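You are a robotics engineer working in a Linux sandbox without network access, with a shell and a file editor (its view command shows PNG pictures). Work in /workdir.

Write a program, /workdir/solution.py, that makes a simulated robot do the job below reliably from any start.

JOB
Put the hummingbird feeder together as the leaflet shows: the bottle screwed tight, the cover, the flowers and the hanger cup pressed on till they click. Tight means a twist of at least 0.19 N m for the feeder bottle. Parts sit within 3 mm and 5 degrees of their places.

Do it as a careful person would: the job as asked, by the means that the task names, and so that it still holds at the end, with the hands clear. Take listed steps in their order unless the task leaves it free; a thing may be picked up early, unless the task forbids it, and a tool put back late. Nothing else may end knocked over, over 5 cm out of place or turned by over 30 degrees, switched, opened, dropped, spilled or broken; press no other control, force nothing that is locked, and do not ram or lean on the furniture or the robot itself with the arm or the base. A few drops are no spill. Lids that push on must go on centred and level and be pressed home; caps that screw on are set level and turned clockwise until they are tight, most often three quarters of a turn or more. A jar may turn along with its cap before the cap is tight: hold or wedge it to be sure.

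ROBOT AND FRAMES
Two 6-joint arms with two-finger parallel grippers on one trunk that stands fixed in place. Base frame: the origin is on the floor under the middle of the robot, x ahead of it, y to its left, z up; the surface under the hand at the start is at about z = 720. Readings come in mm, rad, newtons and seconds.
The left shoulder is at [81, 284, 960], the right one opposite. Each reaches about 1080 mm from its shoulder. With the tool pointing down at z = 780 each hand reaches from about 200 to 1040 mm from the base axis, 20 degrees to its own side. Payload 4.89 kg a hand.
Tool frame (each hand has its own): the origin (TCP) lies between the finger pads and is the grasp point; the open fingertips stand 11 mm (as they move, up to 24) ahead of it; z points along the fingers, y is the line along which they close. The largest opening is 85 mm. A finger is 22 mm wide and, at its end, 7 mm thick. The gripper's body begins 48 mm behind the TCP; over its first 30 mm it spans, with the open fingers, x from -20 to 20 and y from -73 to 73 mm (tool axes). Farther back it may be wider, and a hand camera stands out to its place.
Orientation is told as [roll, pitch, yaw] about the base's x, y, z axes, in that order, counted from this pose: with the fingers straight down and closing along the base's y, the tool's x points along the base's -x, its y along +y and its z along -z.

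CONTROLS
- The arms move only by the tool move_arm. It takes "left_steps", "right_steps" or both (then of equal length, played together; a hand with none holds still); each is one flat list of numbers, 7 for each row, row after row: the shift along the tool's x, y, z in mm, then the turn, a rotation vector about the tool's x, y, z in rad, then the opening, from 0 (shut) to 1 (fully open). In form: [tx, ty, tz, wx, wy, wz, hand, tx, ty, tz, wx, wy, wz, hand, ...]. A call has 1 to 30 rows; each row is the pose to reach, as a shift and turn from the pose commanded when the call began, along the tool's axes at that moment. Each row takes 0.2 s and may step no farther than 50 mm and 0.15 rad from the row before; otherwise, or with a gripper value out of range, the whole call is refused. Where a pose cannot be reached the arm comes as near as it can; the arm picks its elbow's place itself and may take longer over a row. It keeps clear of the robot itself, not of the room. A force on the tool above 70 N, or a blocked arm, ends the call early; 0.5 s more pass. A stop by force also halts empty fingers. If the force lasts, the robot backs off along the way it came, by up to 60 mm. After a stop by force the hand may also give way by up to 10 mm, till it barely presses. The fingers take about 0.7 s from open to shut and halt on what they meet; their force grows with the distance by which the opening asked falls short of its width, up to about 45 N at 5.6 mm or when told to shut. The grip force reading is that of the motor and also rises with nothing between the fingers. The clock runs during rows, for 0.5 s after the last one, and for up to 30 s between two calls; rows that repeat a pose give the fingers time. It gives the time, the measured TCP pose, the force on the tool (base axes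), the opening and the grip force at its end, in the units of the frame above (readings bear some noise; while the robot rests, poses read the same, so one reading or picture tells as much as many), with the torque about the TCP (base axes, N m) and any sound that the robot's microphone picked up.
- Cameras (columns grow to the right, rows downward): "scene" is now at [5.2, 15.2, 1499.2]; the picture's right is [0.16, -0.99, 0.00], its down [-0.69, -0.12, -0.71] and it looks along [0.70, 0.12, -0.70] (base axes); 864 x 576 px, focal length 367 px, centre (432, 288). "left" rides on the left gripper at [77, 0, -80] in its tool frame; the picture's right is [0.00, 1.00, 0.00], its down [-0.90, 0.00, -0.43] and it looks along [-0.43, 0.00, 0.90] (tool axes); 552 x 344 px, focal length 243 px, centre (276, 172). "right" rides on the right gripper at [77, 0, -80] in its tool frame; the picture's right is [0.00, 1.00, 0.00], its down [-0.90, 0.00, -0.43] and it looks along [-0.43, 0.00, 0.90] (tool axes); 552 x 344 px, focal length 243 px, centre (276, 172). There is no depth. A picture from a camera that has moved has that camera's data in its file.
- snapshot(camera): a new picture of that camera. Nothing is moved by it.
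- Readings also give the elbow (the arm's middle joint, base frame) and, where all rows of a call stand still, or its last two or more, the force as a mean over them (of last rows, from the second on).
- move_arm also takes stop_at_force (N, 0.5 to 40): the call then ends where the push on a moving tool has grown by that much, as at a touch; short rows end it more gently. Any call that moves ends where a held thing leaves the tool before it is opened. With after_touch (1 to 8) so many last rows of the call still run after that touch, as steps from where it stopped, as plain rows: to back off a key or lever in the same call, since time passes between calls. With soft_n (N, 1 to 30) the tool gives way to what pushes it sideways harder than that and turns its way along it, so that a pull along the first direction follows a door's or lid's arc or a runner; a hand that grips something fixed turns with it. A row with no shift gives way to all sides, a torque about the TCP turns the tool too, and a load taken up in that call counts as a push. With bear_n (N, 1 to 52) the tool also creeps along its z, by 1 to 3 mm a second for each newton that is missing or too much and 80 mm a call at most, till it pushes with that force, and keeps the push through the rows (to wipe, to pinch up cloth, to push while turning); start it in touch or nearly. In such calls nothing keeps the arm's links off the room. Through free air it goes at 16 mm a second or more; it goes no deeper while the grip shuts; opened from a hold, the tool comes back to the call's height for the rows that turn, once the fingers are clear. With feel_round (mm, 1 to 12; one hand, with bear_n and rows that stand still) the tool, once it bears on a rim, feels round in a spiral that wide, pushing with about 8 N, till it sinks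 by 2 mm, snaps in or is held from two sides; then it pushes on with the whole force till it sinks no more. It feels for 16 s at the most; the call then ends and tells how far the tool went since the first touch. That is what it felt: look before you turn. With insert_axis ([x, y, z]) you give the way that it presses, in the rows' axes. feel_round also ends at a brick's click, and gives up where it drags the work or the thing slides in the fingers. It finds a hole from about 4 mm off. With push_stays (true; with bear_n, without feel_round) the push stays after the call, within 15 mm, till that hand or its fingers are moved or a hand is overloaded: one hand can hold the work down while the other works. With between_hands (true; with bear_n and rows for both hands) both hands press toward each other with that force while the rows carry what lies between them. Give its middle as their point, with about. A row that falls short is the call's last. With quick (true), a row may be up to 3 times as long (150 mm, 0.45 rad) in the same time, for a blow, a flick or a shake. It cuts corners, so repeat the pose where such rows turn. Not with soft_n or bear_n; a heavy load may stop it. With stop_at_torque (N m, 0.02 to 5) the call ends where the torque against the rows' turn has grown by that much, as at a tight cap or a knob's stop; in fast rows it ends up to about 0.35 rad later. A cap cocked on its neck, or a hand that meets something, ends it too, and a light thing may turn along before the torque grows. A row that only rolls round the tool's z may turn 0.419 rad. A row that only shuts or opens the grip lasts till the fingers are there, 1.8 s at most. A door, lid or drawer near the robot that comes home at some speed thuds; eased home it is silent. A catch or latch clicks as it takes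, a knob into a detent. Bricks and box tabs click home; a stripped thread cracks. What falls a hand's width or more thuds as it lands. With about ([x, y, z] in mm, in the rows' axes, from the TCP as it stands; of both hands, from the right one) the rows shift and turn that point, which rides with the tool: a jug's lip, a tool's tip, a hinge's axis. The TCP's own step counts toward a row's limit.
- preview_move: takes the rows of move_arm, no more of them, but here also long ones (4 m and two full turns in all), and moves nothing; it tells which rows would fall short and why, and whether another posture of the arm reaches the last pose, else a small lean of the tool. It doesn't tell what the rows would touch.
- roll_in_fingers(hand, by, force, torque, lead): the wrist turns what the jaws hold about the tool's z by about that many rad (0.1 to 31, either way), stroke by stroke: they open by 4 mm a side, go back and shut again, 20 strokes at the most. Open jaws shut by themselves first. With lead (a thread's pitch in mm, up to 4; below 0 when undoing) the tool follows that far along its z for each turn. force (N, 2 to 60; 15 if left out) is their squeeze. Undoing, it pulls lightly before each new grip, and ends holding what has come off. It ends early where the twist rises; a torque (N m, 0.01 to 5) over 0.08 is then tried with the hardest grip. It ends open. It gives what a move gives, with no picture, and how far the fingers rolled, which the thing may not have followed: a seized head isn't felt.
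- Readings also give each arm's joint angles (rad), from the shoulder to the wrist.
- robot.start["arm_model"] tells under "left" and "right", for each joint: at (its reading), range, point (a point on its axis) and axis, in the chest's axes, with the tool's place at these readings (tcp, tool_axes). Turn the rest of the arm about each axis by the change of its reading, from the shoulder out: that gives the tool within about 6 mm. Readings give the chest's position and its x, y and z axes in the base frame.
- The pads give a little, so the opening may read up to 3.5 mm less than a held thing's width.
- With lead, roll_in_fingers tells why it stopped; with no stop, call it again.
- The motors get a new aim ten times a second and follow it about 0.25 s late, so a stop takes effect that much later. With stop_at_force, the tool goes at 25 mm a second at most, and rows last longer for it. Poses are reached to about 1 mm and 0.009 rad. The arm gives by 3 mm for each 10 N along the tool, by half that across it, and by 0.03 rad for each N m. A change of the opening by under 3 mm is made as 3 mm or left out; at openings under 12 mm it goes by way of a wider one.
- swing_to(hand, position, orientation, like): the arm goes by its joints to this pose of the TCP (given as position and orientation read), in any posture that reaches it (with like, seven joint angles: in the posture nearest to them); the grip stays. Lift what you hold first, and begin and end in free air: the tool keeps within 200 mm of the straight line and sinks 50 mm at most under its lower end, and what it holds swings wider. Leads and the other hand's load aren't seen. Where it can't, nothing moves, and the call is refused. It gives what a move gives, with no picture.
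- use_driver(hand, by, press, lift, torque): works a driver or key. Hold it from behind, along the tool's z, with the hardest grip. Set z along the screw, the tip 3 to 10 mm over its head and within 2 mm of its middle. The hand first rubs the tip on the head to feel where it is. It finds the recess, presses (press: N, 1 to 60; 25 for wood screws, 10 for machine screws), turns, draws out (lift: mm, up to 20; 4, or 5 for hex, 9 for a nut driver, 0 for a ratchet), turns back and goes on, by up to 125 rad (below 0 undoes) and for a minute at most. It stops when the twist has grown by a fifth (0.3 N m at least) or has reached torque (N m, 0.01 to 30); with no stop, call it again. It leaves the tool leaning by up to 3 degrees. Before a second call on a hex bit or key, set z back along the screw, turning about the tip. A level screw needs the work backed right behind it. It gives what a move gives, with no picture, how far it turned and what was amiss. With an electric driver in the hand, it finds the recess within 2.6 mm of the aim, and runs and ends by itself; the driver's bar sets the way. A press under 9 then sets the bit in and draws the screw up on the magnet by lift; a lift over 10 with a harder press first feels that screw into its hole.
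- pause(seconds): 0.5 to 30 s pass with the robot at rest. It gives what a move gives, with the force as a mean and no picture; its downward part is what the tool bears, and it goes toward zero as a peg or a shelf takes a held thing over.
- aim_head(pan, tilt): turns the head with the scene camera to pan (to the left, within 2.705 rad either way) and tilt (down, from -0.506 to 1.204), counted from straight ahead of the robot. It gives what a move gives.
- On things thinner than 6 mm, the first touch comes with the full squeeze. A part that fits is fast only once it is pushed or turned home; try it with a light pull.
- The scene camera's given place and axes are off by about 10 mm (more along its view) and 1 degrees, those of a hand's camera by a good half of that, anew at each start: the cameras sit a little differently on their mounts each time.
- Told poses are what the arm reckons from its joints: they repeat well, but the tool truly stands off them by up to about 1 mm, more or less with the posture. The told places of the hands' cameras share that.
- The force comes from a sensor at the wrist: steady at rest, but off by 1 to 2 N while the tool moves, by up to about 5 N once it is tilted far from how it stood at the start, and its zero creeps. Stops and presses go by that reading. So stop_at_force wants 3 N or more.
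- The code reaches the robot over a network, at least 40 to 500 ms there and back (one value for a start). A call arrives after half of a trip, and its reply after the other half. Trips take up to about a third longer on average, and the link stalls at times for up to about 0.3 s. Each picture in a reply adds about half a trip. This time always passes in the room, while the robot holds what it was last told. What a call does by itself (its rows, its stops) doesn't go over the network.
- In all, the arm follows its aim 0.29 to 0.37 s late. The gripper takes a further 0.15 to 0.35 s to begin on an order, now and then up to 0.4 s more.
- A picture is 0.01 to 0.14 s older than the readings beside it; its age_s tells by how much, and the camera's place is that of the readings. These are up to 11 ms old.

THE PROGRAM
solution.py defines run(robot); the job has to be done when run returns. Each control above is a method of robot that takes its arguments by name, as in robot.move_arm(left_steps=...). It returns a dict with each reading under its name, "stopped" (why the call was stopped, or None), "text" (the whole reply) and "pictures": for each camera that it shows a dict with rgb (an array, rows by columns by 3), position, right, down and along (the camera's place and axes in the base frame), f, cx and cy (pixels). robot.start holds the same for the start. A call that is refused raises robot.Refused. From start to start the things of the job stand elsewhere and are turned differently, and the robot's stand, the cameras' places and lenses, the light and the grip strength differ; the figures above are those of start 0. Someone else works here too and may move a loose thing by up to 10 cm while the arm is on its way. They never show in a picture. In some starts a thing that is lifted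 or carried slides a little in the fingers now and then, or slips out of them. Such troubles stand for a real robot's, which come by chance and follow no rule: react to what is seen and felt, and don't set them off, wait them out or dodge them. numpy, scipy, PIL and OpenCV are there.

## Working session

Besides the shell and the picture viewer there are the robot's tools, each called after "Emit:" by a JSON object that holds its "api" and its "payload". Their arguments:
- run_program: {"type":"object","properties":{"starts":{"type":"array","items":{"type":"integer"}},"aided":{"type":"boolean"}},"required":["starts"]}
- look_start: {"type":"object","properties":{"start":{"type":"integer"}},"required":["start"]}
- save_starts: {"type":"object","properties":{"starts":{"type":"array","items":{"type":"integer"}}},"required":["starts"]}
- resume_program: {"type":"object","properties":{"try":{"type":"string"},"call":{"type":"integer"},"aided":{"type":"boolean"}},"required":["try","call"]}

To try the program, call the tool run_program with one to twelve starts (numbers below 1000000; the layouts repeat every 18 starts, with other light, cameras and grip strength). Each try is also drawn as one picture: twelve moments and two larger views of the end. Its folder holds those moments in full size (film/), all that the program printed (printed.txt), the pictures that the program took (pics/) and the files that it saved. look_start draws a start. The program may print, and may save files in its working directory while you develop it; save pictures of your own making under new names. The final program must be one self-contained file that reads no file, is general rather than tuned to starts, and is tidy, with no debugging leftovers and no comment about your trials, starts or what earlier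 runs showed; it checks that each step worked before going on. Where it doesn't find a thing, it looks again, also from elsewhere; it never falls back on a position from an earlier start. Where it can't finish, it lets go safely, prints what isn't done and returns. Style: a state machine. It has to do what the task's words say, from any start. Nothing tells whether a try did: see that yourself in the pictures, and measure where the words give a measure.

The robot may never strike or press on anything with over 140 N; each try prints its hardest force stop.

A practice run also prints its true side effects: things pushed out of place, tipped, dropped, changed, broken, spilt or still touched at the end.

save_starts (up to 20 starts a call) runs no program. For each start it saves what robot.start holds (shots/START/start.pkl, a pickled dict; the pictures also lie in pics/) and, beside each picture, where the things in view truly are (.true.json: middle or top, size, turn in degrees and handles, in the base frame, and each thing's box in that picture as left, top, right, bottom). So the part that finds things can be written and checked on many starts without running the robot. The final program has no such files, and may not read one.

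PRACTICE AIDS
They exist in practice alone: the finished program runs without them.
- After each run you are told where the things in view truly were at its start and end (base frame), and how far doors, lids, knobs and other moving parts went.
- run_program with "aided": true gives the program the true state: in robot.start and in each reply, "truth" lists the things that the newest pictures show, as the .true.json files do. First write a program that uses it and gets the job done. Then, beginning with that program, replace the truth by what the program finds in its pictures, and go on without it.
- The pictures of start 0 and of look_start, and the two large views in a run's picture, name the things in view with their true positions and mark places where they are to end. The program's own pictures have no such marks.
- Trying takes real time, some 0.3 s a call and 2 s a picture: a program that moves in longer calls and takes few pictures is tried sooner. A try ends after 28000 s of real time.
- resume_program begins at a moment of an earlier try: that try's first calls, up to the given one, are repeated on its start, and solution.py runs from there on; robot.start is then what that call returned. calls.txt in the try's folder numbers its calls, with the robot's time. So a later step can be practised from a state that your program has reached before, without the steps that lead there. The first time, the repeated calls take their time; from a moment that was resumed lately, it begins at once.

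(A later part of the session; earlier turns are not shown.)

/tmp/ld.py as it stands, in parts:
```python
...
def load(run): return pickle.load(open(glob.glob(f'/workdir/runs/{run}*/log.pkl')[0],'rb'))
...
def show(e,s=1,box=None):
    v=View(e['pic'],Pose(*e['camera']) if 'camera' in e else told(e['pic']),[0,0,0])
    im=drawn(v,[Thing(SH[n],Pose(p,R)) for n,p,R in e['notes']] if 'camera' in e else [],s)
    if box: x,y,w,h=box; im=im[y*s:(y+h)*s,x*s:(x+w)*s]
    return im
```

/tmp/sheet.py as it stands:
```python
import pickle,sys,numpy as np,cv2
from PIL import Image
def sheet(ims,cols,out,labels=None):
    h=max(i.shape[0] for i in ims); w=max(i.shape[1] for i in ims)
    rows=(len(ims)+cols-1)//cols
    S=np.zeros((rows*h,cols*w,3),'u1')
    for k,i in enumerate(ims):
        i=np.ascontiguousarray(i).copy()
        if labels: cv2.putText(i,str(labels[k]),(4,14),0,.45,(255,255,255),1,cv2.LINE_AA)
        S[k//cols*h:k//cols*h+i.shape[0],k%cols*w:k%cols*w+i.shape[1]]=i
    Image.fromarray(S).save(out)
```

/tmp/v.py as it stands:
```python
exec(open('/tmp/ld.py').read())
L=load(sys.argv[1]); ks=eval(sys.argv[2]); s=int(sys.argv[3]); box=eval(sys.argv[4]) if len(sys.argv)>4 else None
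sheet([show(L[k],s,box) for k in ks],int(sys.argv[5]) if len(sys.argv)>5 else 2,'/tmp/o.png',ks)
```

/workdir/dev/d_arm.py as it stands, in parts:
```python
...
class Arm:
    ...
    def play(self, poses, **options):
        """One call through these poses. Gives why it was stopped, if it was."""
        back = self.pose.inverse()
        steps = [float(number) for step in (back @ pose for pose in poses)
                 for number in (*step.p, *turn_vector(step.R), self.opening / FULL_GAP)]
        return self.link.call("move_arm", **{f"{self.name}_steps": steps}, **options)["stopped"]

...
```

View /workdir/runs/020_start0/film.png

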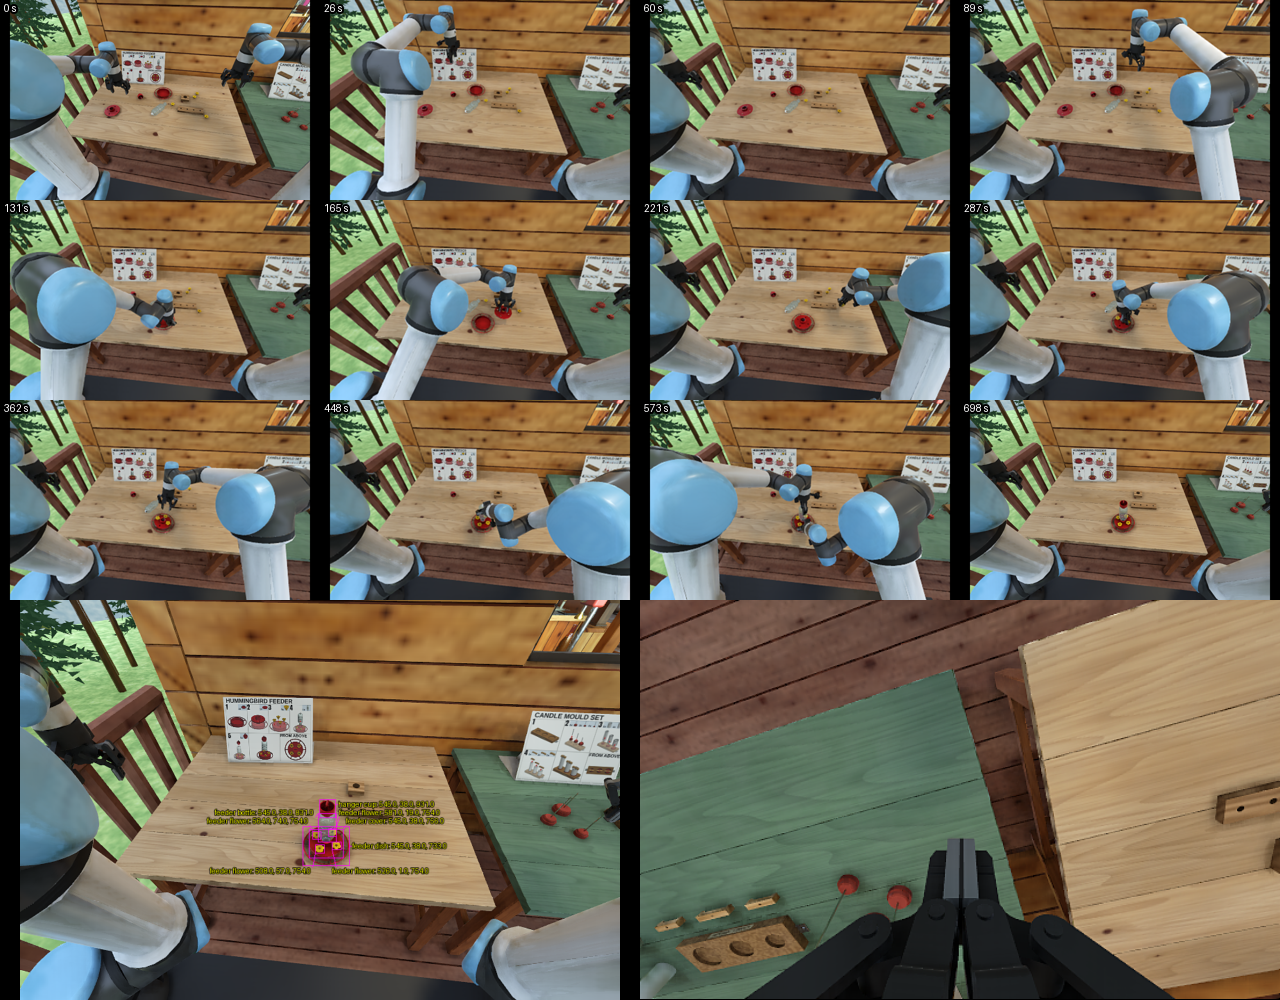

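```bash
cd /workdir; mkdir -p versions/v1 && cp dev/[a-f]_*.py dev/harness.py versions/v1/
```

```text
(no output)
```

Emit:
{"api": "run_program", "payload": {"starts": [4,7,8,12,13,14], "aided": true}}

```text
start 4: the program ran to its end; ended at 743 s after 311 calls; force stops 0; side effects: none; picture: runs/021_start4/film.png
truly, at the start (base frame, mm): feeder dish middle [775.0, 20.0, 733.0], turned -109.0 degrees; feeder cover middle [911.0, 243.0, 736.0], turned 166.0 degrees; feeder flower middle [1030.0, -131.0, 732.0], turned -121.0 degrees; feeder flower middle [650.0, -157.0, 732.0], turned -179.0 degrees; feeder flower middle [934.0, -173.0, 732.0], turned -112.0 degrees; feeder flower middle [665.0, -294.0, 732.0], turned 77.0 degrees; feeder bottle middle [918.0, -307.0, 748.0], turned 142.0 degrees; hanger cup middle [678.0, 334.0, 744.0], turned -18.0 degrees; flower block middle [725.0, -215.0, 729.0], turned -90.0 degrees; bottle block middle [860.0, -170.0, 732.0], turned -90.0 degrees
truly, at the end (base frame, mm): feeder dish middle [562.0, 58.0, 733.0], turned -81.0 degrees; feeder cover middle [562.0, 58.0, 756.0], turned 159.0 degrees; feeder flower middle [546.0, 95.0, 754.0], turned -51.0 degrees; feeder flower middle [525.0, 41.0, 754.0], turned -171.0 degrees; feeder flower middle [579.0, 20.0, 754.0], turned 151.0 degrees; feeder flower middle [600.0, 74.0, 754.0], turned 76.0 degrees; feeder bottle middle [562.0, 58.0, 831.0], turned -153.0 degrees; hanger cup middle [562.0, 58.0, 931.0], turned 165.0 degrees
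the cover is on: it clicked
the flower is on: it clicked
the flower is on: it clicked
pick: the flower is not between the fingers
the flower is on: it clicked
the flower is on: it clicked
the bottle is in the collar
the bottle took 3.0 turns and 0.34 N m; it stands +2.5 mm off its seat
the cup is on: it clicked
the feeder is put together

start 7: the program ran to its end; ended at 538 s after 220 calls; force stops 0; side effects: none; picture: runs/021_start7/film.png
truly, at the start (base frame, mm): feeder dish middle [715.0, 197.0, 733.0], turned 88.0 degrees; feeder cover middle [737.0, 383.0, 736.0], turned 30.0 degrees; feeder flower middle [864.0, 276.0, 732.0], turned 54.0 degrees; feeder flower middle [786.0, 57.0, 732.0], turned 145.0 degrees; feeder flower middle [672.0, -41.0, 729.0], turned -28.0 degrees; feeder flower middle [796.0, -141.0, 732.0], turned -63.0 degrees; feeder bottle middle [958.0, 153.0, 748.0], turned -63.0 degrees; hanger cup middle [701.0, 607.0, 744.0], turned -135.0 degrees; flower block middle [716.0, -45.0, 729.0], turned -93.0 degrees
truly, at the end (base frame, mm): feeder dish middle [560.0, 58.0, 733.0], turned 100.0 degrees; feeder cover middle [560.0, 58.0, 756.0], turned 9.0 degrees; feeder flower middle [594.0, 34.0, 754.0], turned 48.0 degrees; feeder flower middle [527.0, 82.0, 754.0], turned 134.0 degrees; feeder flower middle [672.0, -41.0, 729.0], turned -28.0 degrees; feeder flower middle [584.0, 91.0, 754.0], turned -54.0 degrees; feeder bottle middle [958.0, 153.0, 748.0], turned -63.0 degrees; hanger cup middle [701.0, 607.0, 744.0], turned -135.0 degrees
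the cover is on: it clicked
the flower is on: it clicked
the flower is on: it clicked
the flower is on: it clicked
choose: no hand can take the flower
choose: no hand can take the flower
choose: no hand can take the flower
choose: no hand can take the flower
not done: 1 flowers are not in; the bottle is not screwed tight; the hanger cup is not on

start 8: the program ran to its end; ended at 667 s after 292 calls; force stops 0; side effects: none; picture: runs/021_start8/film.png
truly, at the start (base frame, mm): feeder dish middle [678.0, 305.0, 733.0], turned 107.0 degrees; feeder cover middle [910.0, 396.0, 736.0], turned 71.0 degrees; feeder flower middle [883.0, 41.0, 732.0], turned 91.0 degrees; feeder flower middle [739.0, -87.0, 732.0], turned 47.0 degrees; feeder flower middle [1022.0, 233.0, 732.0], turned 122.0 degrees; feeder flower middle [886.0, -94.0, 732.0], turned 55.0 degrees; feeder bottle middle [737.0, 33.0, 748.0], turned 11.0 degrees; hanger cup middle [855.0, 532.0, 744.0], turned -114.0 degrees; flower block middle [825.0, -15.0, 729.0], turned -90.0 degrees
truly, at the end (base frame, mm): feeder dish middle [561.0, 58.0, 733.0], turned 96.0 degrees; feeder cover middle [561.0, 58.0, 756.0], turned 69.0 degrees; feeder flower middle [577.0, 20.0, 754.0], turned 57.0 degrees; feeder flower middle [599.0, 74.0, 754.0], turned 28.0 degrees; feeder flower middle [545.0, 95.0, 754.0], turned 70.0 degrees; feeder flower middle [523.0, 41.0, 754.0], turned 59.0 degrees; feeder bottle middle [561.0, 58.0, 831.0], turned -161.0 degrees; hanger cup middle [561.0, 58.0, 931.0], turned 165.0 degrees
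pick: the dish is not between the fingers
recover: the left arm fell short (stopped in row 3 (left hand): the held thing left the tool; the commanded pose is now the measured one)
the cover is on: it clicked
the flower is on: it clicked
the flower is on: it clicked
the flower is on: it clicked
the flower is on: it clicked
the bottle is in the collar
the bottle took 3.0 turns and 0.35 N m; it stands +2.8 mm off its seat
the cup is on: it clicked
the feeder is put together

start 12: the program ran to its end; ended at 613 s after 238 calls; force stops 0; side effects: none; picture: runs/021_start12/film.png
truly, at the start (base frame, mm): feeder dish middle [877.0, 156.0, 733.0], turned 88.0 degrees; feeder cover middle [937.0, 390.0, 736.0], turned -160.0 degrees; feeder flower middle [697.0, -173.0, 732.0], turned -27.0 degrees; feeder flower middle [672.0, -66.0, 732.0], turned -105.0 degrees; feeder flower middle [884.0, -206.0, 732.0], turned 124.0 degrees; feeder flower middle [855.0, -97.0, 732.0], turned -151.0 degrees; feeder bottle middle [1054.0, -129.0, 748.0], turned 5.0 degrees; hanger cup middle [840.0, 550.0, 744.0], turned -150.0 degrees; flower block middle [775.0, -65.0, 729.0], turned -90.0 degrees
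truly, at the end (base frame, mm): feeder dish middle [561.0, 59.0, 733.0], turned 99.0 degrees; feeder cover middle [561.0, 59.0, 756.0], turned -172.0 degrees; feeder flower middle [586.0, 91.0, 754.0], turned 0.0 degrees; feeder flower middle [537.0, 26.0, 754.0], turned -95.0 degrees; feeder flower middle [594.0, 34.0, 754.0], turned 120.0 degrees; feeder flower middle [528.0, 83.0, 754.0], turned 150.0 degrees; feeder bottle middle [1054.0, -129.0, 748.0], turned 5.0 degrees; hanger cup middle [840.0, 550.0, 744.0], turned -150.0 degrees
the cover is on: it clicked
the flower is on: it clicked
the flower is on: it clicked
the flower is on: it clicked
the flower is on: it clicked
choose: no hand can take the bottle
choose: no hand can take the bottle
choose: no hand can take the bottle
choose: no hand can take the bottle
not done: the bottle is not screwed tight; the hanger cup is not on

start 13: the program ran to its end; ended at 772 s after 316 calls; force stops 0; side effects: none; picture: runs/021_start13/film.png
truly, at the start (base frame, mm): feeder dish middle [927.0, 114.0, 733.0], turned -169.0 degrees; feeder cover middle [713.0, 323.0, 736.0], turned 102.0 degrees; feeder flower middle [743.0, 76.0, 732.0], turned 13.0 degrees; feeder flower middle [968.0, -197.0, 732.0], turned 59.0 degrees; feeder flower middle [742.0, -117.0, 732.0], turned 74.0 degrees; feeder flower middle [789.0, -12.0, 732.0], turned 94.0 degrees; feeder bottle middle [731.0, -310.0, 748.0], turned -78.0 degrees; hanger cup middle [908.0, 309.0, 744.0], turned 32.0 degrees; flower block middle [665.0, -100.0, 729.0], turned -106.0 degrees
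truly, at the end (base frame, mm): feeder dish middle [560.0, 59.0, 733.0], turned 159.0 degrees; feeder cover middle [560.0, 59.0, 756.0], turned 98.0 degrees; feeder flower middle [527.0, 83.0, 754.0], turned 15.0 degrees; feeder flower middle [535.0, 26.0, 754.0], turned 76.0 degrees; feeder flower middle [593.0, 34.0, 754.0], turned 140.0 degrees; feeder flower middle [584.0, 92.0, 754.0], turned 89.0 degrees; feeder bottle middle [560.0, 59.0, 831.0], turned -155.0 degrees; hanger cup middle [560.0, 59.0, 931.0], turned 165.0 degrees
the cover is on: it clicked
the flower is on: it clicked
the flower is on: it clicked
the flower is on: it clicked
pick: the flower is not between the fingers
the flower is on: it clicked
the bottle is in the collar
the bottle took 3.0 turns and 0.35 N m; it stands +2.8 mm off its seat
the cup is on: it clicked
the feeder is put together

start 14: the program ran to its end; ended at 804 s after 331 calls; force stops 0; side effects: none; picture: runs/021_start14/film.png
truly, at the start (base frame, mm): feeder dish middle [783.0, 223.0, 733.0], turned 72.0 degrees; feeder cover middle [771.0, 580.0, 736.0], turned -19.0 degrees; feeder flower middle [727.0, 402.0, 732.0], turned -167.0 degrees; feeder flower middle [981.0, 43.0, 732.0], turned 61.0 degrees; feeder flower middle [818.0, -210.0, 732.0], turned 127.0 degrees; feeder flower middle [690.0, 29.0, 732.0], turned 78.0 degrees; feeder bottle middle [969.0, 400.0, 748.0], turned 18.0 degrees; hanger cup middle [863.0, 457.0, 744.0], turned 85.0 degrees; flower block middle [775.0, -15.0, 729.0], turned -90.0 degrees; bottle block middle [910.0, 30.0, 732.0], turned -90.0 degrees
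truly, at the end (base frame, mm): feeder dish middle [543.0, 59.0, 733.0], turned 39.0 degrees; feeder cover middle [543.0, 59.0, 756.0], turned -51.0 degrees; feeder flower middle [584.0, 54.0, 754.0], turned -167.0 degrees; feeder flower middle [539.0, 18.0, 754.0], turned 0.0 degrees; feeder flower middle [548.0, 99.0, 754.0], turned -159.0 degrees; feeder flower middle [502.0, 63.0, 754.0], turned 97.0 degrees; feeder bottle middle [543.0, 59.0, 831.0], turned 162.0 degrees; hanger cup middle [711.0, 203.0, 748.0], turned 40.0 degrees; flower block middle [775.0, -15.0, 729.0], turned -90.0 degrees; bottle block middle [910.0, 30.0, 732.0], turned -90.0 degrees
the cover is on: it clicked
the flower is on: it clicked
the flower is on: it clicked
pick: the right arm fell short (stopped in row 4 (right hand): the held thing left the tool; the commanded pose is now the measured one)
recover: the flower is not between the fingers
the flower is on: it clicked
the flower is on: it clicked
the bottle is in the collar
the bottle took 3.0 turns and 0.35 N m; it stands +1.2 mm off its seat
mount: the feeder is not where it was
recover: the left arm fell short (stopped in row 30 (left hand): the held thing left the tool; the commanded pose is now the measured one)
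finish: the cup is not between the fingers
not done: the hanger cup is not on
```

```bash
cd /workdir; grep -B9 -A14 "PRINT pick: the dish" runs/021_start8/trace.txt | cut -c1-220 | sed 's/move_arm //'; echo; grep -B7 -A6 "PRINT pick: the right" runs/021_start14/trace.txt | cut -c1-220| sed 's/move_arm //'; n=$(/tmp/tr 021_start14 | grep -n "det cup" | tail -1 | cut -d: -f1); /tmp/tr 021_start14 $n
```

```text
   # STATE choose cpu24
   # STATE approach cpu24
31 t100.0 left n19 {} p[677.0, 248.8, 835.9] F[0.1, 0.3, -0.2] Tz0.0 gap62.4  
   # pic 11 det dish [678. 306. 733.] tilt0.0 s0.91 ERR[0.2 0.7 0. ] truetilt0
   # STATE pick cpu24
33 t101.5 left n3 {} p[675.8, 249.7, 835.1] F[0.1, 0.3, -0.3] Tz-0.01 gap18.8  
34 t102.8 left n3 {} p[672.2, 248.2, 811.9] F[0.2, 0.0, -0.1] Tz-0.01 gap18.8  
35 t105.8 left n12 {'stop_at_force': 7} p[669.1, 251.0, 758.3] F[0.0, 0.4, 1.3] Tz0.01 gap18.8  
36 t107.3 left n1 {} p[669.0, 250.9, 757.6] F[0.2, 0.4, 1.0] Tz0.01 gap0.0  
   # PRINT pick: the dish is not between the fingers
   # STATE recover cpu24
37 t108.2 left n1 {} p[669.0, 250.9, 757.6] F[0.1, 0.4, 1.0] Tz0.0 gap0.0  
38 t109.1 left n4 {} p[673.1, 249.9, 818.0] F[0.3, 0.2, -0.4] Tz-0.01 gap0.0 stopped in row 3 (left hand): the held thing left the tool; the comman 
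   # PRINT recover: the left arm fell short (stopped in row 3 (left hand): the held thing left the tool; the commanded pose is now the measured one)
   # STATE recover cpu24
39 t110.0 left n1 {} p[673.1, 250.0, 817.5] F[0.2, -0.1, 0.0] Tz-0.01 gap0.0  
40 t111.5 left n4 {} p[676.7, 249.1, 878.0] F[0.0, 0.0, -0.4] Tz0.0 gap0.0  
   # STATE survey cpu24
41 t115.8 left n18 {} p[449.7, 599.8, 1079.9] F[0.1, 0.0, -0.3] Tz0.0 gap0.0  
42 t116.8 aim_head right n0 {'pan': 0.1, 'tilt': 0.8} p[450.5, -600.5, 1080.2] F[1.3, -0.2, 0.5] Tz0.01 gap85.1  
44 t120.0 left n1 {} p[449.8, 599.8, 1079.9] F[0.1, -0.1, -0.2] Tz0.0 gap85.1  
45 t123.3 left n13 {} p[655.0, 414.9, 1060.5] F[0.0, -0.2, -0.2] Tz0.0 gap85.1  
47 t126.5 left n12 {} p[885.0, 415.3, 1060.9] F[0.2, -0.3, -0.3] Tz-0.01 gap85.1  
49 t131.5 left n20 {} p[856.9, 275.9, 1059.6] F[0.1, 0.0, 0.2] Tz-0.01 gap85.1  

   # STATE pick cpu39
111 t267.4 right n3 {} p[810.9, -210.0, 835.8] F[0.1, 0.9, 0.9] Tz-0.03 gap46.4  
112 t269.0 right n3 {} p[812.0, -209.9, 811.1] F[0.2, 0.4, 0.6] Tz0.0 gap46.4  
113 t272.3 right n12 {'stop_at_force': 7} p[817.8, -209.5, 757.9] F[0.1, 0.9, 0.9] Tz-0.02 gap46.4  
114 t274.4 right n1 {} p[817.8, -209.5, 757.9] F[0.0, 1.3, 0.9] Tz-0.02 gap29.2  
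115 t275.8 right n3 {} p[817.7, -209.7, 769.2] F[0.5, 2.1, -0.3] Tz-0.07 gap29.2  
116 t277.3 right n4 {} p[810.4, -210.2, 835.5] F[0.2, 1.1, 0.4] Tz-0.05 gap0.0 stopped in row 4 (right hand): the held thing left the tool; the comma 
   # PRINT pick: the right arm fell short (stopped in row 4 (right hand): the held thing left the tool; the commanded pose is now the measured one)
   # STATE recover cpu39
   # PRINT recover: the flower is not between the fingers
   # STATE recover cpu39
117 t278.3 right n1 {} p[810.4, -210.2, 835.5] F[0.2, 1.2, 0.3] Tz-0.05 gap0.0  
118 t280.0 right n4 {} p[806.1, -210.3, 895.7] F[-0.1, 1.0, 1.4] Tz-0.04 gap0.0  
   # STATE survey cpu39
pic 66 det cup [863. 457. 744.] tilt92.0 s0.89 ERR[-0. -0.2 -0.4] truetilt92
STATE pick cpu55
313 t765.1 left n13 {'saf': 7} p[862.2, 455.7, 748.1] F[0.8, 1.4, 0.9] Tz0.0 gap66.4 
pic 67 held cup [865. 483. 821.] tilt95.2 s0.77 ERR[ 0.1 -0.5 0.2] truetilt92 seen0.66 surp1.7 dfoot [ 1.4 0.1 -0.5] dang 3.2 foot [862.4 453.3 823.9]
STATE mount cpu55
pic 69 held cup [542. 58. 962.] tilt3.6 s0.75 ERR[-0.9 -0.1 -0.1] truetilt4 seen0.66 surp2.1 dfoot [-0.8 -0.1 -0. ] dang 3.4 foot [543.9 57.5 932.4]
pic 69 feeder None dish [543. 59. 733.] tilt0.0 s0.00 ERR[-0.1 -0.4 0. ] truetilt0 yaw-6.0 off x-1.21 y0.82 z212.4
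pic 70 held cup [ 544. 58. 1132.] tilt0.3 s0.69 ERR[-1.4 0.3 0.4] truetilt0 seen0.66 surp0.1 dfoot [ 0.1 0.1 -0.1] dang 0.1 foot [ 543.5 58.3 1102.9]
pic 71 held cup [485. 75. 991.] tilt0.1 s0.73 ERR[-0.7 0.4 0.1] truetilt0 seen0.66 surp0.1 dfoot [-0.1 -0.1 0.1] dang 0.1 foot [485.2 75.4 961.6]
pic 71 feeder None dish [543. 59. 733.] tilt0.0 s0.00 ERR[-0.1 -0.4 0. ] truetilt0 yaw-6.0 off x60.05 y-1.86 z241.6
pic 72 held cup [ 523. -10. 1232.] tilt0.4 s0.74 ERR[-0.6 0.1 0.5] truetilt0 seen0.66 surp0.4 dfoot [ 0.1 -0.1 0.1] dang 0.6 foot [ 523.3 -9.7 1202. ]
pic 73 held cup [483. 76. 992.] tilt0.2 s0.74 ERR[-0.7 0.7 0.4] truetilt0 seen0.65 surp1.2 dfoot [ 0.8 0. -1.3] dang 0.5 foot [483.4 75.6 962.9]
pic 73 feeder None dish [543. 59. 733.] tilt0.0 s0.00 ERR[-0.1 -0.4 0. ] truetilt0 yaw-6.0 off x61.90 y-1.39 z242.9
PRINT mount: the feeder is not where it was
STATE recover cpu55
STATE lay_down cpu55
330 t801.7 left n30 {} p[680.4, 262.6, 814.4] F[0.8, 0.6, 0.2] Tz-0.01 gap4.1 STOP 30 (left hand): the held thing left the tool; the comma 
PRINT recover: the left arm fell short (STOP 30 (left hand): the held thing left the tool; the commanded pose is now the measured one)
STATE finish cpu55
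STATE lay_down cpu55
PRINT finish: the cup is not between the fingers
PRINT not done: the hanger cup is not on
```

```bash
cd /workdir; grep -c "left the tool" runs/02[01]*/trace.txt; cat > /tmp/t14.py <<'E'
exec(open('/tmp/ld.py').read())
L=load('021_start8')
for k in (11,12,13): print(k,[(T['centre'],T['tilt'],T.get('turn')) for T in L[k]['truth'] if T['name']=='feeder dish'])
print(L[11]['truth'][0])
L=load('021_start14')
for k,e in enumerate(L):
    if e['cam']=='scene': print(k,[(T['centre'],T['tilt']) for T in e['truth'] if T['name']=='feeder flower'])
sheet([show(L[k]) for k in (67,69,71,73)],2,'/tmp/o.png')
E
python3 /tmp/t14.py; ls runs/021_start14 runs/021_start14/film; cat runs/021_start14/printed.txt | tail -5
```

```text
runs/020_start0/trace.txt:0
runs/020_start20/trace.txt:0
runs/021_start12/trace.txt:0
runs/021_start13/trace.txt:1
runs/021_start14/trace.txt:4
runs/021_start4/trace.txt:0
runs/021_start7/trace.txt:0
runs/021_start8/trace.txt:2
11 [([678.0, 305.0, 733.0], 0, None)]
12 [([726.0, 309.0, 733.0], 0, None)]
13 [([726.0, 309.0, 733.0], 0, None)]
{'name': 'feeder dish', 'centre': [678.0, 305.0, 733.0], 'size': [167.0, 166.0, 26.0], 'yaw': 107.0, 'tilt': 0, 'foot_top_z': [720.0, 746.0]}
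0 [([727.0, 402.0, 732.0], 0), ([981.0, 43.0, 732.0], 0), ([818.0, -210.0, 732.0], 0), ([690.0, 29.0, 732.0], 0)]
29 [([582.0, 57.0, 754.0], 0), ([981.0, 43.0, 732.0], 0), ([784.0, -198.0, 732.0], 180), ([500.0, 65.0, 754.0], 0)]
runs/021_start14:
calls.txt
film
film.png
log.pkl
pics
printed.txt
solution.py
trace.txt

runs/021_start14/film:
00_0s.png
01_24s.png
02_75s.png
03_113s.png
04_144s.png
05_185s.png
06_269s.png
07_322s.png
08_400s.png
09_498s.png
10_700s.png
11_804s.png
the bottle took 3.0 turns and 0.35 N m; it stands +1.2 mm off its seat
mount: the feeder is not where it was
recover: the left arm fell short (stopped in row 30 (left hand): the held thing left the tool; the commanded pose is now the measured one)
finish: the cup is not between the fingers
not done: the hanger cup is not on
```

View /tmp/o.png

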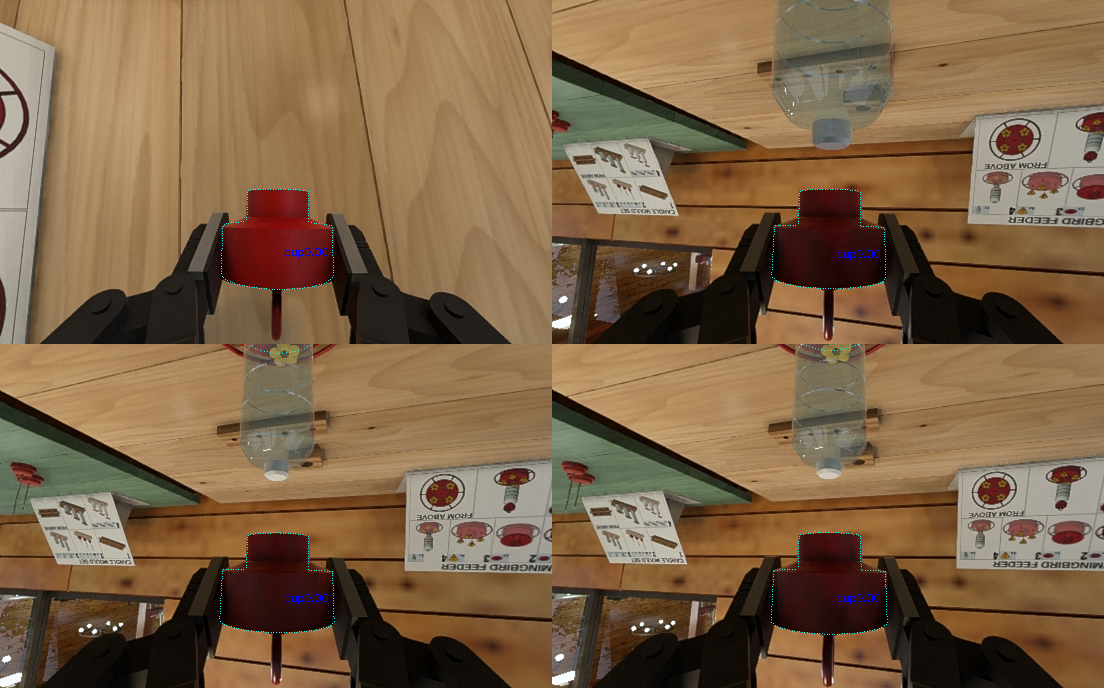

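```bash
cd /workdir && wc -l dev/*.py && cat dev/a_geo.py dev/b_shapes.py
```

```text
  105 dev/a_geo.py
  140 dev/b_shapes.py
   89 dev/base0.py
  478 dev/c_vision.py
  184 dev/d_arm.py
  230 dev/e_plan.py
  601 dev/f_job.py
   80 dev/harness.py
   71 dev/vis0.py
 1978 total
"""Puts the hummingbird feeder together: cover, four flowers, bottle, hanger cup.

The program is a state machine (class Job). Parts are found by fitting their outlines to the
pictures of the hand cameras, whose mounts are calibrated at the start. Every grasp and every
move is chosen among candidates that the arm reaches with room to spare. Units: mm, rad, N.
"""
from dataclasses import dataclass, field, replace
from itertools import combinations, product

import cv2
import numpy as np
from scipy.optimize import least_squares
from scipy.spatial.transform import Rotation

# ------------------------------------------------------------------------------------ geometry

X, Y, Z = np.eye(3)
DEG = np.pi / 180
TABLE = 720.0
TABLE_AREA = ((400.0, 1220.0), (-470.0, 740.0))
DOWN = np.diag([-1.0, 1.0, -1.0])


def length(v):
    return np.linalg.norm(v, axis=-1)


def unit(v):
    return v / (length(v)[..., None] + 1e-12)


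def level(v):
    return v * (1.0, 1.0, 0.0)


def heading(angle):
    return np.array([np.cos(angle), np.sin(angle), 0.0])


def bearing(v):
    return np.arctan2(v[1], v[0])


def wrapped(angle, period=2 * np.pi):
    return (angle + period / 2) % period - period / 2


def angle_between(u, v):
    return np.arctan2(length(np.cross(u, v)), u @ v)


def turn(vector):
    """Rotation matrix of a rotation vector."""
    return cv2.Rodrigues(np.asarray(vector, float))[0]


def turn_vector(matrix):
    return Rotation.from_matrix(matrix).as_rotvec()


def turn_onto(u, v):
    """The smallest rotation that takes direction u to direction v."""
    return turn(unit(np.cross(u, v)) * angle_between(u, v))


def axes_from(z, x):
    """Axes with this z, and with x as near to the given one as can be."""
    z = unit(z)
    x = unit(x - z * (x @ z))
    return np.stack([x, np.cross(z, x), z], axis=1)


class Pose:
    """A place p with axes R."""

    def __init__(self, p=(0.0, 0.0, 0.0), R=np.eye(3)):
        self.p, self.R = np.array(p, float), R
        self.x, self.y, self.z = R.T

    def __matmul__(self, other):
        return Pose(self.outer(other.p), self.R @ other.R)

    def inverse(self):
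        return Pose(-self.p @ self.R, self.R.T)

    def outer(self, points):
        return points @ self.R.T + self.p

    def inner(self, points):
        return (points - self.p) @ self.R

    def shifted(self, by):
        return Pose(self.p + by, self.R)

    def turned(self, matrix, about):
        return Pose(about + matrix @ (self.p - about), matrix @ self.R)

    def angle_to(self, other):
        return np.arccos(np.clip((np.sum(self.R * other.R) - 1) / 2, -1, 1))

    def toward(self, other, share):
        return Pose(self.p + share * (other.p - self.p),
                    self.R @ turn(share * turn_vector(self.R.T @ other.R)))


# -------------------------------------------------------------------------------------- shapes

def circle(radius, z, x=0.0, y=0.0, count=48):
    a = np.arange(count) * 2 * np.pi / count
    return np.stack([x + radius * np.cos(a), y + radius * np.sin(a), np.full(count, z)], axis=1)


def lathe(*profile, **where):
    """Convex solid of revolution through (radius, z) pairs."""
    return np.vstack([circle(r, z, **where) for r, z in profile])


def corners(xs, ys, zs):
    return np.array(list(product(xs, ys, zs)), float)


@dataclass(eq=False)
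class Shape:
    """A kind of thing, in its own axes: z is its axis, and z = 0 its foot."""
    name: str
    tint: str                                   # which colour map shows it
    solids: list                                # convex point sets that give its outline
    middle: float                               # z of the point that it is located by
    radius: float                               # half its width
    drums: list = field(default_factory=list)   # (radius, z0, z1): the room it takes
    boxes: list = field(default_factory=list)   # (pose, half sizes): the room it takes
    tilts: tuple = (0.0,)                       # tilts at which it rests on the table
    yaws: tuple = tuple(np.arange(24) * 15 * DEG)   # where its axis may point when it lies
    spins: tuple = (0.0,)                       # turns about its axis that look different
    holes: list = field(default_factory=list)   # rims of dark holes
    rings: list = field(default_factory=list)   # thin parts whose outer edge shows from near by
    flowers: list = field(default_factory=list)     # poses of flowers that sit on it
    count: int = 1


HOLE_PLACES = [41.0 * heading(a) for a in np.arange(4) * 90 * DEG]
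PLATE_TOP, COLLAR_TOP, BOTTLE_TOP = 12.6, 33.0, 160.0
COVER_SEAT, FLOWER_SEAT, BOTTLE_START, BOTTLE_SEAT, CUP_SEAT = 19.3, 22.0, 43.0, 31.0, 181.0
RING_RADIUS, RING_Z = 79.8, 18.5

DISH = Shape("dish", "red", [lathe((55, 0), (57.3, 3.5), (58.2, 26), count=64)], 13, 57,
             drums=[(58, 0, 26), (83, 15, 21)],
             rings=[lathe(*((RING_RADIUS + 2.4 * np.cos(a), RING_Z + 2.4 * np.sin(a)) for a in (-1, -0.5, 0, 0.5, 1)),
                          count=64)])
COVER = Shape("cover", "red",
              [lathe((59.8, 9.8), (59.8, 10.8), (58.1, PLATE_TOP), count=64),
               lathe((51, 0), (51, 9.8)), lathe((20.6, PLATE_TOP), (20.6, COLLAR_TOP))], 12, 60,
              drums=[(60, 0, PLATE_TOP), (21, 0, COLLAR_TOP)],
              holes=[circle(4.8, PLATE_TOP, x, y, 16) for x, y, _ in HOLE_PLACES])
FLOWER = Shape("flower", "yellow",
               [lathe((6.3, 21.3), (6.9, 22.6), (6.3, 24), x=x, y=y, count=20)
                for x, y, _ in (8.7 * heading(a) for a in np.arange(5) * 72 * DEG)]
               + [lathe((7.8, 10), (7.8, 22), count=20), lathe((2, 0), (3.9, 2.5), (3.9, 10), count=16)], 22.6, 15,
               drums=[(15.5, 21, 24), (8, 10, 22), (4, 0, 10)],
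               tilts=(0.0, 62 * DEG, np.pi), spins=tuple(np.arange(4) * 18 * DEG), count=4)
BOTTLE = Shape("bottle", "clear",
               [lathe((13.3, 0), (13.3, 27)), lathe((13.3, 26.5), (27.5, 46), (27.5, 136), (19, 148)),
                lathe((9, 148), (9, BOTTLE_TOP), count=24)], 80, 28,
               drums=[(28, 38, 148), (20, 25, 38), (13.5, 0, 25), (9, 148, BOTTLE_TOP)],
               tilts=(90 * DEG,))
CUP = Shape("cup", "red", [lathe((13.5, 0), (13.5, 15)), lathe((23.5, 14.8), (23.5, 34))], 24.5, 24,
            drums=[(24, 13, 35), (14, 0, 59)], tilts=(92 * DEG, 0.0))
RACK = Shape("flower block", "dark", [corners((-100, 100), (-25, 25), (0, 18))], 18, 100,
             boxes=[(Pose(9 * Z), (100, 25, 9))],
             holes=[circle(5, 18, x, 0, 16) for x in (-75, -25, 25, 75)])
BLOCK = Shape("bottle block", "dark", [corners((-35, 35), (-35, 35), (0, 24))], 24, 35,
              boxes=[(Pose(12 * Z), (35, 35, 12))], holes=[circle(15, 24, count=32)])
LEAFLET = Shape("leaflet", "white", [corners([0], np.linspace(-210, 210, 8), np.linspace(0, 306, 8))], 153, 120,
                boxes=[(Pose((90, 0, 123)), (90, 210, 183))], tilts=(30 * DEG,),
                yaws=tuple(np.arange(-45, 46, 7.5) * DEG))
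OPEN_PADS = Shape("open pads", "black",
                  [np.vstack([corners((-11, 11), ys, [-27])]
                             + [corners(np.array([-1, 1]) * (5.2 + 5.8 * np.cos(a)), ys, [5.4 + 5.8 * np.sin(a)])
                                for a in np.arange(4) * 30 * DEG]) for ys in ((-49.4, -42.9), (42.9, 49.4))], 0, 50)
LOOSE = (COVER, CUP, BOTTLE, FLOWER, RACK, BLOCK)


@dataclass(eq=False)
class Thing:
    shape: Shape
    pose: Pose
    score: float = 0.0

    @property
    def middle(self):
        return self.pose.p + self.shape.middle * self.pose.z

    @property
    def tilt(self):
        return angle_between(self.pose.z, Z)

    def distance(self, points):
        """How far each point lies outside the thing (below zero: inside)."""
        own = self.pose.inner(points)
        radial = np.hypot(own[:, 0], own[:, 1])
        excess = [np.stack([radial - r, np.abs(own[:, 2] - (z0 + z1) / 2) - (z1 - z0) / 2], axis=1)
                  for r, z0, z1 in self.shape.drums]
        excess += [np.abs(pose.inner(own)) - half for pose, half in self.shape.boxes]
        return np.min([length(np.maximum(e, 0)) + np.minimum(e.max(axis=1), 0) for e in excess], axis=0)


def feeder_shape(mounted):
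    """The dish with the cover and the flowers that are on it."""
    if not mounted:
        return DISH
    flowers = [thing.pose for thing in mounted if thing.shape is FLOWER]
    return replace(DISH, solids=DISH.solids + [solid + COVER_SEAT * Z for solid in COVER.solids[::2]],
                   holes=[rim + COVER_SEAT * Z for rim, place in zip(COVER.holes, HOLE_PLACES)
                          if all(length(level(flower.p) - place) > 10 for flower in flowers)], flowers=flowers)


def on_table(shape, place, R):
    """The pose of a thing with these axes that touches the table, its middle over this place."""
    lowest = min((solid @ R[2]).min() for solid in shape.solids)
    return Pose(level(place - shape.middle * R[:, 2]) + (TABLE - lowest) * Z, R)


def resting(shape, place, tilt=0.0, yaw=0.0, spin=0.0):
    return on_table(shape, place, turn(yaw * Z) @ turn(tilt * Y) @ turn(spin * Z))


def fingertip(gap):
    """How far the fingertips stand ahead of the TCP."""
    return 24.1 - 13.6 * (max(gap - 8.0, 0.0) / 77) ** 2.15


def finger_solids(gap):
    """Pads and links of both fingers, in the tool's axes."""
    tip, half = fingertip(gap), gap / 2
    solids = []
    for side in (-1, 1):
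        pad = corners((-11, 11), (half, half + 7), (tip - 38, tip))
        back = np.vstack([corners((-8, 8), (half + 7, half + 9), (tip - 6,)),
                          corners((-14, 14), (half + 1, half + 20), (tip - 44,))])
        link = np.vstack([corners((-20, 20), (half - 1, half + 28), (tip - 42,)),
                          corners((-20, 20), (8, 30 + gap / 2), (-62,))])
        solids += [solid * (1, side, 1) for solid in (pad, back, link)]
    return solids
```

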